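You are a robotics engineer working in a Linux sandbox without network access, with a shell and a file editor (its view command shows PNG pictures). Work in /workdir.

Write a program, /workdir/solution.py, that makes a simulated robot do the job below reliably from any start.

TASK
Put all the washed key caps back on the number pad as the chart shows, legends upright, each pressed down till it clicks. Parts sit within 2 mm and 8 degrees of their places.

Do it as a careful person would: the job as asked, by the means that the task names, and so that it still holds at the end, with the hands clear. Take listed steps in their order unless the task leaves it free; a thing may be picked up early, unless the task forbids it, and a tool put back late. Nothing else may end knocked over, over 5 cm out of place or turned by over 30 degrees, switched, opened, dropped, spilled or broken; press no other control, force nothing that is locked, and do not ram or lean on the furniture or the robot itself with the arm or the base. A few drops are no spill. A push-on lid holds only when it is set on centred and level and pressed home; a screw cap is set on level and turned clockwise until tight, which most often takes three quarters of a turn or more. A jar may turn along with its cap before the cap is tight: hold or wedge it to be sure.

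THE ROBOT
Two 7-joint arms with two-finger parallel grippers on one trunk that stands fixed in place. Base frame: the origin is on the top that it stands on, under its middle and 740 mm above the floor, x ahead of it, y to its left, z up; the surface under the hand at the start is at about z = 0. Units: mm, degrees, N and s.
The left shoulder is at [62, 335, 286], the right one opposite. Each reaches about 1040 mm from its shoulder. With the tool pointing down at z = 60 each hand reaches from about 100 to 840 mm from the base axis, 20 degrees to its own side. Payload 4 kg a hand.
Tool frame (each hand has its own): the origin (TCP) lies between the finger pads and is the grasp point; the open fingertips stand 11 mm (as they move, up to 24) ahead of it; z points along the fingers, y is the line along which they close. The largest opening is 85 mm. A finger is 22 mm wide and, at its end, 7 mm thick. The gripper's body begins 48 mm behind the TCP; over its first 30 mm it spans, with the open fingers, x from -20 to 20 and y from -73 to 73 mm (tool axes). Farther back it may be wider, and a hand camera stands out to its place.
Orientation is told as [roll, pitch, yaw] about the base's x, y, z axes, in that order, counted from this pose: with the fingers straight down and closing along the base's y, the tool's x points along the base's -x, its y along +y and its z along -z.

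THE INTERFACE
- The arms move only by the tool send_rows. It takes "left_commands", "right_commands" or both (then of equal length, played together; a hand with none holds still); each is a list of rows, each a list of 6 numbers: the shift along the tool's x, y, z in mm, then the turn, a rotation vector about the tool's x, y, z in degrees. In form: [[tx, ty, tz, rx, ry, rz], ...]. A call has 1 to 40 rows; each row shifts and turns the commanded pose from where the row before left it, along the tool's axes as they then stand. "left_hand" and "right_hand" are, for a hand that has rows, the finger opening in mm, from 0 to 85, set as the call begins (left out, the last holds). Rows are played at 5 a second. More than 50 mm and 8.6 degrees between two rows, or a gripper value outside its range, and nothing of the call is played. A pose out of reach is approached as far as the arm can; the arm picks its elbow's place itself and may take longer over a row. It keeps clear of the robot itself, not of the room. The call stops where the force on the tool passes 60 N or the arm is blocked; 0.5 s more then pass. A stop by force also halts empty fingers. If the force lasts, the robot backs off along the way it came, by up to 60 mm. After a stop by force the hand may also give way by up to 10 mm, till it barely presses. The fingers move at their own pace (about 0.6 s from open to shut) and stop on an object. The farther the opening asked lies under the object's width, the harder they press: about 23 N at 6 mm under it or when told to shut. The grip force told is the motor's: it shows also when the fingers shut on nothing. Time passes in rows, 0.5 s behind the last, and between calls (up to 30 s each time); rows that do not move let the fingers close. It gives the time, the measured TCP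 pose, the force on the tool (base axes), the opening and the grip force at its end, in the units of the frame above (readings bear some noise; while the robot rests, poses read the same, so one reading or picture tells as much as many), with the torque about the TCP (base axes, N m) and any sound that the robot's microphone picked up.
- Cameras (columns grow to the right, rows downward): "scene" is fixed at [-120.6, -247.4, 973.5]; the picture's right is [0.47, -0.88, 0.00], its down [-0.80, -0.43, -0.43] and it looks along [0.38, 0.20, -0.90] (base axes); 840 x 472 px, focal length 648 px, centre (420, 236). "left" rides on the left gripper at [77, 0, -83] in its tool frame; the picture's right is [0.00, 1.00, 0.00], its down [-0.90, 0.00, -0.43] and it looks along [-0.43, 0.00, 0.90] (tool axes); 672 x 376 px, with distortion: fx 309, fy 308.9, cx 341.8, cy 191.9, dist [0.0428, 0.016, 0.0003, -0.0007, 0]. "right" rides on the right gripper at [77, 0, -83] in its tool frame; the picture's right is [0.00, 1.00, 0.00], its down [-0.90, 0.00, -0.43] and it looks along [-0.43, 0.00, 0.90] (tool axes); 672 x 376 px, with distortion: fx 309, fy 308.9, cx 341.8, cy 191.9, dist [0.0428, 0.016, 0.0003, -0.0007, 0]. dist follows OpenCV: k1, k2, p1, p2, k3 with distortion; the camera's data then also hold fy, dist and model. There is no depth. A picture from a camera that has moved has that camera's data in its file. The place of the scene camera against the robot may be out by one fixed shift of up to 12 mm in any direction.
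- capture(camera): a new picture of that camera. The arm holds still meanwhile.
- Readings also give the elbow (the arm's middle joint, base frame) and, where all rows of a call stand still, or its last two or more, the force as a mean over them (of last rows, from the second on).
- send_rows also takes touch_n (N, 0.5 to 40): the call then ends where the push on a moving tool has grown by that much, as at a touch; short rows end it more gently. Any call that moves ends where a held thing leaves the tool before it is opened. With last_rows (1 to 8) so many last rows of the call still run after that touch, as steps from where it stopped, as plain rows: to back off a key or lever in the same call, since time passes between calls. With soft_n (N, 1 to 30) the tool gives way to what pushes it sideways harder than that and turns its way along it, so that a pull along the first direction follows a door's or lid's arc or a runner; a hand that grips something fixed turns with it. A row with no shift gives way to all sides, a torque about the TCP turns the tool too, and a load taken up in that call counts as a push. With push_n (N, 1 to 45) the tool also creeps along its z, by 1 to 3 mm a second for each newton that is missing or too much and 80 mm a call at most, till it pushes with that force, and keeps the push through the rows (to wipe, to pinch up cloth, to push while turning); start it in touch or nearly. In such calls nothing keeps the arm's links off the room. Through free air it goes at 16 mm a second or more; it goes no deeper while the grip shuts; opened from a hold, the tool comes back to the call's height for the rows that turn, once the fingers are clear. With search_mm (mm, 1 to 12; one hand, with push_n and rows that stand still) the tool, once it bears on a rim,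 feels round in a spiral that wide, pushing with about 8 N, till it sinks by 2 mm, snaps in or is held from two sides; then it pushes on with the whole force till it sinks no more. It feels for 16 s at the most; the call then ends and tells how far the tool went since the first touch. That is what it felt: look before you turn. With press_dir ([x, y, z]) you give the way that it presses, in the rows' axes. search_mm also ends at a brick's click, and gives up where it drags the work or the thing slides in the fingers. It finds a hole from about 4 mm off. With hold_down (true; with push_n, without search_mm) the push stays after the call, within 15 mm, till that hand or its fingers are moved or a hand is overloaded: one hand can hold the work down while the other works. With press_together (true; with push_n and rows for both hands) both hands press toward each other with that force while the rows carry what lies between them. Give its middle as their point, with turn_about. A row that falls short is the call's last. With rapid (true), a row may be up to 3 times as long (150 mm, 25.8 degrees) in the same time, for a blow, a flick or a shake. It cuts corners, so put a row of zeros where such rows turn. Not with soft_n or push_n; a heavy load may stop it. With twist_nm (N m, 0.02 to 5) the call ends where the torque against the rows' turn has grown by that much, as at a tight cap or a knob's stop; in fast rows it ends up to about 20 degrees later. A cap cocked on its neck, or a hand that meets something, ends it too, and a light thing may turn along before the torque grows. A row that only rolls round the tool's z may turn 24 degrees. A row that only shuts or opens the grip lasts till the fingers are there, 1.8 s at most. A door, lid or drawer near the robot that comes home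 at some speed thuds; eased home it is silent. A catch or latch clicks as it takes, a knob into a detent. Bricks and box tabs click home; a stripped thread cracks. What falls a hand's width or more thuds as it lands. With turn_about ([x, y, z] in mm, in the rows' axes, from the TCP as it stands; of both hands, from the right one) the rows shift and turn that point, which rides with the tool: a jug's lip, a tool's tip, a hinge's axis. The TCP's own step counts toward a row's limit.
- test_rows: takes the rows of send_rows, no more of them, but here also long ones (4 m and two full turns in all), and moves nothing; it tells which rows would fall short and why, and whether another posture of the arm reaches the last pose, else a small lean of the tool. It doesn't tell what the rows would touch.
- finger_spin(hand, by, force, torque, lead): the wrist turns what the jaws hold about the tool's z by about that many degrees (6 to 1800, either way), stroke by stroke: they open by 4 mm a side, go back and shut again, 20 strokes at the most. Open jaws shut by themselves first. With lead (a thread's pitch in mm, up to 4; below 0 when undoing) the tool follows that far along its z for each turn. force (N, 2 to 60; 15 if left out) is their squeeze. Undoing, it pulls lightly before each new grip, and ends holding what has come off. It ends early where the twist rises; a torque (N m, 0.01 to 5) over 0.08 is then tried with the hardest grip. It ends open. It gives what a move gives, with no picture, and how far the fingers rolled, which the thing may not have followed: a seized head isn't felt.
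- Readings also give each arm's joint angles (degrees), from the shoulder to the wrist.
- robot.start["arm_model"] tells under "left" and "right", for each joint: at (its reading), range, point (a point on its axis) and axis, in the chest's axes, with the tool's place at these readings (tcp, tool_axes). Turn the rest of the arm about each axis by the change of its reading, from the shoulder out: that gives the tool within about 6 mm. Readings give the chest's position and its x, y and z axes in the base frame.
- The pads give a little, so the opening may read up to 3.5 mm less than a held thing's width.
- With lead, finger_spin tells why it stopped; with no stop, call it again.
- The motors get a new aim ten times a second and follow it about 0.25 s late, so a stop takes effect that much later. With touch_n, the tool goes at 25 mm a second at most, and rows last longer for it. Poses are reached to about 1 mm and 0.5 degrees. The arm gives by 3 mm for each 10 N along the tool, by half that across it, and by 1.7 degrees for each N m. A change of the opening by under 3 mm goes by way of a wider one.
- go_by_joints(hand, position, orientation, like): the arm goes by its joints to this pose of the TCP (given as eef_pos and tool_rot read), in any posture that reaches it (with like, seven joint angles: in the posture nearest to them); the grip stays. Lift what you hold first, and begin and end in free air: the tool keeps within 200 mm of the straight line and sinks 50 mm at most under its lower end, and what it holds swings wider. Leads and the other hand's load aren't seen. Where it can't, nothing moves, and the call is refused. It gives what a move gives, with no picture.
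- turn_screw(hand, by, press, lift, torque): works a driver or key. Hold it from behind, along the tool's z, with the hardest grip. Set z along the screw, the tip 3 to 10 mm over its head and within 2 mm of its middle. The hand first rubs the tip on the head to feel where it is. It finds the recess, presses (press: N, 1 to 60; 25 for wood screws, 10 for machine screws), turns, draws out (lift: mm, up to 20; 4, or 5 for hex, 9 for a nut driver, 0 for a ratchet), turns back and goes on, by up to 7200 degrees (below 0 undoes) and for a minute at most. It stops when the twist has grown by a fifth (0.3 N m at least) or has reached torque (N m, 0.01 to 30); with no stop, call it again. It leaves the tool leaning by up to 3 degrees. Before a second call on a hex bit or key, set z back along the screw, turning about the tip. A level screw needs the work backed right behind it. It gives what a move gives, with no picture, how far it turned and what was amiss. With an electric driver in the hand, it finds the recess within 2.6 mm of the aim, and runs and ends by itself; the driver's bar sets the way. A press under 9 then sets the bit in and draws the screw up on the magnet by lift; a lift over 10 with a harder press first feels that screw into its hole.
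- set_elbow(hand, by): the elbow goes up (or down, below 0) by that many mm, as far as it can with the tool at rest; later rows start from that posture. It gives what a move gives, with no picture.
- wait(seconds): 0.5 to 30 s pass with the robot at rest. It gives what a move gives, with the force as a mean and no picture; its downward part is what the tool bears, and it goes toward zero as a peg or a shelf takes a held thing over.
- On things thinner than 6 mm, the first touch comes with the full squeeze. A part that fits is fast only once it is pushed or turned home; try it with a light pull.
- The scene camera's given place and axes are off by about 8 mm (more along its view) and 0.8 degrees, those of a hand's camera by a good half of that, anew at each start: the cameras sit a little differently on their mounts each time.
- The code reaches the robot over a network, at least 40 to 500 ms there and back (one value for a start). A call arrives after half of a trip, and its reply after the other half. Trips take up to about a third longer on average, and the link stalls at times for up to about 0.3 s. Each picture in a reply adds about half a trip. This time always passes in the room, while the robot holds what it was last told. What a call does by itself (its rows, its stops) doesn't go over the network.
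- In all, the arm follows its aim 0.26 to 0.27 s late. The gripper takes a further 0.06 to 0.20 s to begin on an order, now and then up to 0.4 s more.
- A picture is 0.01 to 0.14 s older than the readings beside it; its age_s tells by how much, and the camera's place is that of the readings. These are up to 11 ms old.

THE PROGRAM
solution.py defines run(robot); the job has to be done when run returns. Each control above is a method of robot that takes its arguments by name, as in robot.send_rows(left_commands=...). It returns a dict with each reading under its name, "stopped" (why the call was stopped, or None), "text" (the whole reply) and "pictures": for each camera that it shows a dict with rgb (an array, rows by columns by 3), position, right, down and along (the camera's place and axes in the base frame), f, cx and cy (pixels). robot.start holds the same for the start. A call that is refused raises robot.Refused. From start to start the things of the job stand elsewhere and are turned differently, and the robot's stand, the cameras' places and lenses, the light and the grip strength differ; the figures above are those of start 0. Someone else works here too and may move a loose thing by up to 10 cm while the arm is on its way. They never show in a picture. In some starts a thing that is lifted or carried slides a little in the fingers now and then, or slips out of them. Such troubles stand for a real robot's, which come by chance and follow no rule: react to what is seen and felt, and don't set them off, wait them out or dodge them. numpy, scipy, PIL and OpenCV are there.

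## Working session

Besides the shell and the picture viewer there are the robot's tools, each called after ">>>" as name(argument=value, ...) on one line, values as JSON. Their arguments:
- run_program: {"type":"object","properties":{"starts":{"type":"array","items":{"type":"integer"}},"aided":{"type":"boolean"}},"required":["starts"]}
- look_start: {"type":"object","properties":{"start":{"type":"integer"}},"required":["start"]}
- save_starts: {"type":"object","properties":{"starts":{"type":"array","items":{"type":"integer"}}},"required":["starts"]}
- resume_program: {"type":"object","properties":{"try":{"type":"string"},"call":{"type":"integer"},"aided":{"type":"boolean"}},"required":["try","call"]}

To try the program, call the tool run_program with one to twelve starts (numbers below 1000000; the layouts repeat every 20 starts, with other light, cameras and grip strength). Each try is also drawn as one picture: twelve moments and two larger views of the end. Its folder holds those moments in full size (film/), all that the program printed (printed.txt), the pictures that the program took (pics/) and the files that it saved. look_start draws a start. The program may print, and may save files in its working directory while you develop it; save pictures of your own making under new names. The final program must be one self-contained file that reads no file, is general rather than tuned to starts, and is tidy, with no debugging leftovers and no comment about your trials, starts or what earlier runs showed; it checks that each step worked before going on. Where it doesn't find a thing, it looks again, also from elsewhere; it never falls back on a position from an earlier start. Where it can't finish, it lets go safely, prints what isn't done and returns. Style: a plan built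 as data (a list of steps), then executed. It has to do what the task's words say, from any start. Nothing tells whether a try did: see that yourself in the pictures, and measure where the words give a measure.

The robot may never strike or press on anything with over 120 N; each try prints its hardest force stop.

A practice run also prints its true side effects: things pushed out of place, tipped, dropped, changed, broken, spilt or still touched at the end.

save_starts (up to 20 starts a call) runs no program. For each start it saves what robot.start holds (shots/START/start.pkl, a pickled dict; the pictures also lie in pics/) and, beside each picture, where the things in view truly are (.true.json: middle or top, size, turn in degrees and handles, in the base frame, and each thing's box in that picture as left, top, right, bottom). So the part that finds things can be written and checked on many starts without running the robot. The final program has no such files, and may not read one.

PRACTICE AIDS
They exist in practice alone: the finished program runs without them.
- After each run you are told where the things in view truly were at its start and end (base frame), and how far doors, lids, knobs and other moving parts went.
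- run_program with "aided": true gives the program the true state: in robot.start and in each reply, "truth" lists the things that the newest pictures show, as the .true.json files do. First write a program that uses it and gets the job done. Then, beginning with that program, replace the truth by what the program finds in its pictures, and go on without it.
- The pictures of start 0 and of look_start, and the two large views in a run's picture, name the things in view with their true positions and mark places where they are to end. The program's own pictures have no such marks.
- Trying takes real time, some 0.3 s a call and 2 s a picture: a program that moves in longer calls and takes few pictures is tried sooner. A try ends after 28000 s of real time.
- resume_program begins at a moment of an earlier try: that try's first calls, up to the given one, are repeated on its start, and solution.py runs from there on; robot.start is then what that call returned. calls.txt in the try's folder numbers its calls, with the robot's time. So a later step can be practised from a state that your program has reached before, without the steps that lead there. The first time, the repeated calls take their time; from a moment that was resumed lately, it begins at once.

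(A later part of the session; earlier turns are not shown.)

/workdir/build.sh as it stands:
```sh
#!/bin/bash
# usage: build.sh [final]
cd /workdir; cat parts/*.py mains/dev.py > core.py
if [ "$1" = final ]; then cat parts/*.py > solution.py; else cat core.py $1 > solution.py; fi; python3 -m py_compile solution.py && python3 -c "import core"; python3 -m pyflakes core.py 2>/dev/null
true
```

```bash
cd /workdir && cat parts/75_grip.py parts/70_room.py
```

```text
# ---------------------------------------------------------------- the grips

MOST_LEAN = 62
LEAST_AREA = 25     # what a finger pad must cover of a cap, in square mm
SEAT_HOVER = 23     # how high over its seat a stem waits while the camera looks
LEAST_DEPTH = 1.5   # a stem that is this far in drops into its seat when it is let go


@dataclass
class Grip:
    arm: Arm
    hold: np.ndarray    # the tool's pose in the cap's frame
    width: float
    opening: float
    up: np.ndarray      # the direction from which the hand comes
    hover: float        # how far away in that direction free air begins
    straight: bool      # whether the cap can go to its seat this way
    cost: float


def slanted_tips(height):
    """Fingertip poses that point at a cap's y axis from all round, near that height."""
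    lean, x, z = grid(np.arange(-180, 180, 7.5), range(-8, 9, 2), range(-6, 7, 2)).T
    return pose(TOOL_DOWN @ turn(Y, lean), np.outer(x, X) + np.outer(z + height, Z))


def covered(tips, half, low, high):
    """For fingertip poses: the area that a finger pad covers of a rectangle in the plane of x and z."""
    points = apply(inverse(tips), grid(np.arange(0.5 - half, half), (0,), np.arange(low + 0.5, high)))
    return np.sum((np.abs(points[..., 0]) < 11) & (points[..., 2] < 0), 1)


def straight_holds(cap):
    """Holds on the top of a cap's sides, which let it go into its seat: widths, fingertip poses and costs."""
    slide, depth = grid((0, -3, 3, -6, 6), (4.5, 3.5)).T
    tips = pose(TOOL_DOWN, np.outer(slide, X) + np.outer(CAP_TOP - depth, Z))
    for quarter in range(4):
        yield 2 * cap.shape.half[1 - quarter % 2], pose(turn(Z, 90 * quarter)) @ tips, np.abs(slide) / 2.5 - 2 * depth


def slanting_holds(cap):
    """Holds on a cap's sides from any direction."""
    tips = slanted_tips(2)
    area = covered(tips, SKIRT_HALF, SKIRT, CAP_TOP)
    firm = area >= LEAST_AREA
    for quarter in range(4):
        yield 2 * cap.shape.half[1 - quarter % 2], pose(turn(Z, 90 * quarter)) @ tips[firm], 150 / area[firm]


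def stem_holds(cap):
    """Holds on the stem, for a cap that lies between other things."""
    tips = slanted_tips(-8)
    for quarter in range(4):
        clear = covered(tips, cap.shape.half[quarter % 2] + 1, SKIRT - 1, CAP_TOP) == 0
        area = clear * covered(tips, STEM_HALF, -CAP_TOP, SKIRT)
        firm = area >= LEAST_AREA
        yield 2 * STEM_HALF, pose(turn(Z, 90 * quarter)) @ tips[firm], 150 / area[firm]


def rough_holds(cap):
    """Holds across a cap's edges, for a cap that the hand can get at from one side only."""
    lean, slide, depth = grid(range(-60, 61, 10), (0, -3, 3, -6, 6), (6, 3, 1)).T
    tips = pose(TOOL_DOWN @ turn(Y, lean)) @ pose(position=np.outer(slide, X) + np.outer(depth, Z))
    for yaw in range(0, 360, 15):
        level = pose(cap.pose[:3, :3].T @ turn(Z, yaw))
        across = cap.shape.corners @ level[:3, 1]
        middle = pose(position=(across.max() + across.min()) / 2 * Y)
        yield np.ptp(across), level @ middle @ tips, np.abs(slide) / 3 + 6 / depth + np.ptp(across) / 3


def pinching_holds(cap):
    """Holds on the highest part of a cap that has sunk into a gap."""
    slides = np.array([0, -3, 3, -6, 6])
    for yaw, depth in itertools.product(range(0, 360, 15), (8, 6, 4.5, 3)):
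        level = pose(cap.pose[:3, :3].T @ turn(Z, yaw))
        points = cap.shape.points @ level[:3, :3]
        bottom = points[:, 2].max() - depth
        part = points[points[:, 2] > bottom]
        middle = (part.max(0) + part.min(0)) * [0.5, 0.5, 0] + bottom * Z
        width = np.ptp(part[:, 1]) + 2 * ROUNDING
        tips = level @ pose(TOOL_DOWN, middle + np.outer(slides, X))
        if width > 6:
            yield width, tips, np.abs(slides) / 3 + 20 / depth + width / 3


def layings(shape, holds, gap, least=1.2):
    """For each way to rest and each hold: the tool's pose over a surface at the origin, and a cost.

    The fingers stay at least so far above the surface.
    """
    rests = shape.rests[shape.height(shape.rests) < 12]
    rests = pose(rests, np.outer(shape.height(rests), Z))[:, None]
    tools = rests @ holds
    lowest = apply(tools, grid((-11, 11), (-gap / 2 - 7, gap / 2 + 7), (tip_ahead(gap),)))[..., 2].min(-1)
    tilt, lean = tilt_of(rests), lean_of(tools)
    cost = 0.08 * tilt + 20 * (tilt > 150) + (lean / 40) ** 2 + np.maximum(3 - lowest, 0) / 2
    camera_low = tools[..., 2, 0] < -np.sin(np.radians(42))
    return tools, np.where((lowest > least) & (lean < MOST_LEAN + 2 - least) & ~camera_low, cost, np.inf)


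def over_seat(pad, held, height=0.0):
    """The tool's pose that holds the cap's stem so high over its seat. A slight slant is left to the seat."""
    tool = pad.cap(held.name, CAP_TOP).pose @ inverse(held.pose)
    stem = apply(pad.pose, SEATS[held.name][None])[0]
    return shifted(turned_towards(tool, tool[:3, 2], -Z, stem, 2.5), height * Z)


def find_grips(room, pad, cap, kind, upright, boxes, furniture):
    """The grips of one kind on a cap that an arm can take, coming from above or else along its fingers."""
    straight = kind is straight_holds
    for (width, tips, costs), spare in itertools.product(kind(cap), (7, 4)):
        holds = tips @ pose(position=-tip_ahead(width - 2) * Z)
        lean = lean_of(cap.pose @ holds)
        costs = costs + (lean / 40) ** 2 + (spare < 7) + 2 * (width > 20)
        if not straight:
            costs = costs + layings(cap.shape, holds, width + spare)[1].min(0)
        able = (lean < MOST_LEAN) & np.isfinite(costs)
        if not able.any():
            continue
        holds, costs = holds[able], costs[able]
        fingers = np.min([room.finger_room(cap.pose @ holds, width + more, boxes, furniture) for more in (spare, 0)], 0)
        holds, costs = holds[fingers > 0.8], (costs + np.maximum(3 - fingers, 0))[fingers > 0.8]
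        tools = cap.pose @ holds
        ups = np.tile(Z, (len(tools), 1)) if upright else -tools[:, :3, 2]
        for arm in room.arms if len(holds) else []:
            left, hovers = room.descent(arm, tools, width + spare, boxes, furniture, ups)
            extra = 0       # for the part of the pad that the fingers will hide, and for the turn on the way there
            if straight:
                seats = np.array([over_seat(pad, replace(cap, pose=inverse(hold)), SEAT_HOVER) for hold in holds])
                left = np.minimum(left, room.ease(arm, seats, width))
                hidden = np.sum((seats[:, :2, 3] - pad.centre[:2]) * seats[:, :2, 0], 1)
                spin = np.abs(arm.kinematics.solve(seats)[0] - arm.kinematics.solve(tools)[0]).max(1)
                extra = np.maximum(hidden - 10, 0) / 10 + spin / 200
            for hold, up, cost, space, hover in zip(holds, ups, costs + extra, left, hovers):
                if space > 1.5 and arm.calibrated:
                    yield Grip(arm, hold, width, width + spare, up, hover, straight, cost + max(12 - space, 0) / 4)


def access(room, arm, placed, opening):
    """For poses of a resting cap: the room left when the hand leans in from the side that its top faces."""
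    heading = np.degrees(np.arctan2(placed[:, 1, 2], placed[:, 0, 2]))
    lean = np.minimum(90 - np.abs(tilt_of(placed) - 90), 40)
    tips = pose(turn(Z, heading) @ turn(Y, lean) @ TOOL_DOWN, placed[:, :3, 3])
    tools = [tips @ pose(turn(Z, spin), -tip_ahead(opening) * Z) for spin in (0, 180)]
    return np.max([room.descent(arm, tool, opening, [], FURNITURE)[0] for tool in tools], 0)


def spread_over(spots, tool):
    """A tool pose over the origin, taken to each of the spots and turned all round there."""
    return (pose(turn(Z, np.arange(0, 360, 15)), spots[:, None]) @ tool).reshape(-1, 4, 4)


def first_to_lay(room, cap, grips, spots, boxes):
    """The first of the grips whose best way to lay the cap down has room on a spot; else the first of all."""
    tried = set()
    for grip in grips:
        tools, costs = layings(cap.shape, grip.hold[None], grip.opening)
        tool = tools[costs.argmin(), 0]
        way = (grip.arm.side, *tool[2, :3].round(1))
        if way not in tried:
            tried.add(way)
            if room.descent(grip.arm, spread_over(spots, tool), grip.opening, boxes, FURNITURE)[0].max() > 2:
                return grip
    return grips[0]


def find_layings(room, arm, spots, opening, boxes):
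    """Tool poses in which the arm can lay its cap on one of the spots, the best first, each with its hover."""
    tools, costs = layings(arm.load.shape, inverse(arm.load.pose)[None], opening, least=-1)
    for tool in tools[np.argsort(costs[:, 0])[:np.isfinite(costs).sum()], 0]:
        spread = spread_over(spots, tool)
        left, hovers = room.descent(arm, spread, opening, boxes, FURNITURE)
        left = np.minimum(left, 10 * room.finger_room(shifted(spread, 2 * Z), opening, boxes, FURNITURE))
        way = np.linalg.norm(spread[:, :3, 3] - arm.aim[:3, 3], axis=1) + turn_between(arm.aim, spread)
        cost = way / 100 + np.maximum(15 - left, 0) / 3 + np.repeat(np.arange(len(spots)), 24) / 4
        cost += np.clip(12 - access(room, arm, spread @ arm.load.pose, opening), 0, 12)
        for i in np.argsort(cost):
            if left[i] > 1:
                yield spread[i], hovers[i]


# ---------------------------------------------------------------- the room

LOW_THINGS = 27     # no mat, loose cap or seated cap stands higher
FURNITURE = 100     # whatever else is on the table is taken to be this high,
CHART_LEVELS = np.arange(0, 290, 20)    # but for the charts, which lean back behind the pad
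CHART_SLOPE = 1.43
WALL_BEHIND = 300   # this far behind the line where the charts may begin, a wall is taken to stand
BERTH = 28          # the map may miss this much of a thing that is as grey as the table
LOOK_HEIGHT = 50    # how far over its grip the hand takes a last look


class Room:
    """What the hands must keep clear of."""

    def __init__(self, arms):
        self.arms = arms
        self.stand = [Post(np.zeros(2), 50, 72), box(np.eye(4), (-90, -24, 70), (79, 24, 98)),
                      box(np.eye(4), (-15, -25, 0), (35, 25, 900)),
                      *(Post(arm.kinematics.shoulder[:2], 55, 350) for arm in arms)]
        self.chart_line = 350.0
        self.set_floor(np.zeros(CELLS.shape[:2], bool))

    def set_floor(self, floor):
        """Takes the cells that are known to bear low things at most. A chart is what hides all the floor behind it."""
        self.floor = floor
        hidden = ~np.logical_or.accumulate(floor[::-1])[::-1] & (CELLS[..., 0] > self.chart_line)
        chart = cv2.dilate(np.cumsum(hidden, 0) * CELL * CHART_SLOPE, np.ones((1, 11))) * ~floor
        self.aside = np.dstack([depth_inside(floor), *(depth_inside(chart <= level) for level in CHART_LEVELS)])
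        own = np.any([thing.distance(at_height(CELLS, 0)) < 25 for thing in self.stand], 0)
        self.berth = np.maximum(depth_inside(floor | own | (chart > 0)) - BERTH, 0)

    def add_floor(self, thing, margin):
        patch = thing.distance(at_height(CELLS, thing.pose[2, 3])) < margin
        self.set_floor(without_specks(self.floor | patch))

    def distance(self, points, boxes=(), furniture=FURNITURE):
        """From the points to the furniture, the wall, the robot's own stand and the given boxes."""
        over = np.maximum(points[..., 2:] - [furniture, *(CHART_LEVELS + 25)], 0)
        out = np.hypot(cell_values(self.aside, points), over).min(-1)
        out = np.minimum(out, self.chart_line + WALL_BEHIND - points[..., 0])
        low, high = points.reshape(-1, 3).min(0), points.reshape(-1, 3).max(0)
        for thing in [*self.stand, *boxes]:
            corners = thing.corners()
            if np.all(corners.min(0) < high + 70) and np.all(corners.max(0) > low - 70):
                out = np.minimum(out, thing.distance(points))
        return out

    def in_sight(self, eyes, targets):
        """Whether the robot's stand leaves the lines of sight free."""
        free = True
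        for share in np.linspace(0, 0.9, 10):
            points = eyes + share * (targets - eyes)
            free = free & np.all([thing.distance(points) > 8 for thing in self.stand], 0)
        return free

    def finger_room(self, tools, gap, boxes, furniture):
        points = apply(tools, finger_points(gap))
        return np.minimum(self.distance(points, boxes, furniture), points[..., 2]).min(-1)

    def arm_room(self, arm, joints, gap, ground, boxes=(), furniture=FURNITURE):
        """The room that is left round the hand and the forearm."""
        tools, elbow, wrist = arm.kinematics.place(joints)
        balls = hand_balls(gap)
        forearm = wrist[:, None] + np.linspace(0.2, 1, 5)[:, None] * (elbow - wrist)[:, None]
        points = np.concatenate([apply(tools, balls[:, :3]), forearm], 1)
        room = np.minimum(self.distance(points, boxes, furniture), points[..., 2] - ground)
        for other in self.arms:
            if other is not arm:
                room = np.minimum(room, np.linalg.norm(points[:, :, None] - other.spine, axis=-1).min(-1) - 60)
        return (room - np.concatenate([balls[:, 3], [48] * 5])).min(1)

    def air(self, arm, joints, gap):
        """For postures on the way: above 0 where the hand and what it holds are clear of everything."""
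        ends = grid((-14, 14), (-gap / 2 - 7, gap / 2 + 7), (tip_ahead(gap),))
        ends = np.vstack([ends, arm.load.corners()]) if arm.load else ends
        balls = np.vstack([np.insert(ends, 3, 6, 1), hand_balls(gap)])
        points = apply(arm.kinematics.place(joints)[0], balls[:, :3])
        berth = np.hypot(cell_values(self.berth, points), np.maximum(points[..., 2] - FURNITURE, 0)) - balls[:, 3]
        ends = points[:, :len(ends)]
        return np.min([self.arm_room(arm, joints, gap, LOW_THINGS) - 4, self.distance(ends).min(1) - 6, berth.min(1),
                       ends[..., 2].min(1) - LOW_THINGS - (8 if arm.load else 18)], 0)

    def ease(self, arm, tools, gap):
        """For poses in free air: above 0 where the arm takes them readily."""
        joints, margin = arm.kinematics.solve(tools)
        able = margin > 0
        if able.any():
            margin[able] = np.minimum(margin[able], self.air(arm, joints[able], gap))
        return margin

    def descent(self, arm, tools, gap, boxes, furniture, ups=Z):
        """For poses low down: the room left on the way down to them, and how far above free air begins."""
        room = np.inf
        for height in (0, LOOK_HEIGHT / 2, LOOK_HEIGHT):
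            joints, margin = arm.kinematics.solve(shifted(tools, height * ups))
            room = np.minimum(np.minimum(room, margin), self.arm_room(arm, joints, gap, 0, boxes, furniture))
        heights = LOOK_HEIGHT + np.array([0, 25, 55, 90])
        free = np.array([self.ease(arm, shifted(tools, height * ups), gap) > 0 for height in heights])
        return np.where(free.any(0), room, -1), heights[free.argmax(0)]

    def route(self, arm, goal):
        """Tool poses that lead to the goal through free air, when the arm goes by its joints."""
        start, end = arm.joints, arm.kinematics.solve(goal[None])[0][0]
        ends = np.array([arm.aim[:3, 3], goal[:3, 3]])
        tight = self.air(arm, np.array([start, end]), arm.gap)

        def free(a, b):
            count = int(np.abs((b - a) * [2, 2, 2, 2, 1, 1, 0.6]).max() / 5) + 3
            joints = np.linspace(a, b, count)
            tcp = arm.kinematics.place(joints)[0][:, :3, 3]
            astray = np.linalg.norm(tcp - np.linspace(tcp[0], tcp[-1], count), axis=1).max()
            sinks = min(tcp[0, 2], tcp[-1, 2]) - tcp[:, 2].min()
            least = np.minimum(tight + 0.1 * np.linalg.norm(tcp[:, None] - ends, axis=-1), 0).min(1) - 2
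            return astray < 170 and sinks < 40 and np.all(self.air(arm, joints, arm.gap) > least)

        if free(start, end):
            return [goal]
        tools = np.array([arm.aim, *self.stopovers(arm, goal), goal])
        joints = np.vstack([start, arm.kinematics.solve(tools[1:])[0]])
        lengths = np.linalg.norm((joints[:, None] - joints) * [2, 2, 2, 2, 1, 1, 0.6], axis=-1)
        costs = lengths + 40 + bool(arm.load) * np.maximum(tools[:, 2, 3] - 110, 0)
        ways, reached, tries = [(0, 0, (0,))], set(), 0
        while ways and tries < 800:
            _, cost, way = heapq.heappop(ways)
            here = way[-1]
            tries += here not in reached
            if here in reached or (here and not free(joints[way[-2]], joints[here])):
                continue
            if here == len(tools) - 1:
                return tools[list(way[1:])]
            reached.add(here)
            for there, total in enumerate(cost + costs[here]):
                to_go = 1.3 * lengths[there, -1] + 40 * (there < len(tools) - 1)
                heapq.heappush(ways, (total + to_go, total, (*way, there)))
        raise Trouble(f"the {arm.side} arm finds no free way")

    def stopovers(self, arm, goal):
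        """Tool poses by which a way to the goal may lead, among them those by which the arm came."""
        ends = np.array([arm.aim[:3, 3], goal[:3, 3]])
        places = np.vstack([grid((230, 300, 360), range(-440, 441, 110), (110, 200, 330)),
                            ends + 50 * Z, ends + 120 * Z, ends.mean(0) + 70 * Z])
        spins = [arm.aim[:3, :3], goal[:3, :3], *(turn(Z, np.arange(0, 360, 45)) @ TOOL_DOWN)]
        tools = np.array([*pose(np.array(spins), places[:, None]).reshape(-1, 4, 4), *arm.trail])
        return tools[self.ease(arm, tools, arm.gap) > 1]

    def viewpoints(self, arm, target, distance):
        """Tool poses from which the hand's camera sees the target, and a cost for each."""
        yaw, lean, slant, far = grid(range(0, 360, 15), (-15, 0, 15, 30), (14, 26), (1, 1.25, 1.6)).T
        spin = turn(Z, yaw) @ TOOL_DOWN @ turn(Y, -lean)
        in_tool = arm.mount[:3, 3] + (distance * far)[:, None] * (turn(Y, -slant) @ Z)
        tools = pose(spin, target - np.einsum("nij,nj->ni", spin, in_tool))
        ease = self.ease(arm, tools, arm.gap if arm.load else 85)
        eyes = (tools @ arm.mount)[:, :3, 3]
        screened = self.distance(eyes + 0.7 * (target - eyes)) < 5
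        good = (ease > 2) & self.in_sight(eyes, target)
        cost = np.abs(lean) / 15 + 8 * (far - 1) + np.abs(slant - 26) / 24 + np.maximum(12 - ease, 0) / 6 + 4 * screened
        return tools[good], cost[good]

    def overview(self, arms, cells, earlier, count):
        """Arms and tool poses that between them show each of the cells several times.

        The cameras keep away from the earlier places.
        """
        x, y, yaw, lean = grid(range(160, 461, 60), range(-560, 481, 65), range(0, 360, 30), (-15, 0, 15)).T
        tools = pose(turn(Z, yaw) @ TOOL_DOWN @ turn(Y, -lean), np.column_stack([x, y, 175 + 0 * x]))
        options, cameras = [], []
        for arm in arms:
            easy = tools[(self.ease(arm, tools, 85) > 8) & (len(arms) == 1 or y * arm.outward > -150)]
            options += [(arm, tool) for tool in easy]
            cameras.append(easy @ arm.mount)
        cameras = np.concatenate(cameras)
        eyes = cameras[:, None, :3, 3]
        across, down, along = np.moveaxis(apply(inverse(cameras), cells), -1, 0)
        shows = (np.abs(across) < along) & (np.abs(down + 0.06 * along) < 0.5 * along)
        shows &= (angle_between(eyes - cells, Z) < 49) & self.in_sight(eyes, cells)
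        fresh = np.all(np.linalg.norm(eyes - np.reshape(earlier, (-1, 3)), axis=-1) > 20, 1)
        worth, chosen = np.ones(len(cells)), []
        for _ in range(count):
            best = (shows @ worth * (0.5 + 0.5 * fresh)).argmax()
            chosen.append(options[best])
            worth[shows[best]] *= 0.45
            shows[np.linalg.norm(eyes - eyes[best], axis=-1)[:, 0] < 70] = False
        return chosen
```

```bash
cd /workdir && ./build.sh final && python3 -m pyflakes solution.py; wc solution.py; awk 'length>120' solution.py | wc -l; grep -n -i "open(\|pickle\|truth\|import os\|imwrite\|debug\|trial\|start [0-9]\|TODO" solution.py | cut -c1-160; cp solution.py vers/solution_v9.py; diff -r parts vers/v9 && echo same; df -h /workdir | tail -1; free -g | head -2
```

```text
  2220  13121 110621 solution.py
0
same
/dev/vda        252G  3.1G   79G   4% /
               total        used        free      shared  buff/cache   available
Mem:               3           0           3           0           0           3
python3.13: No module named pyflakes
```

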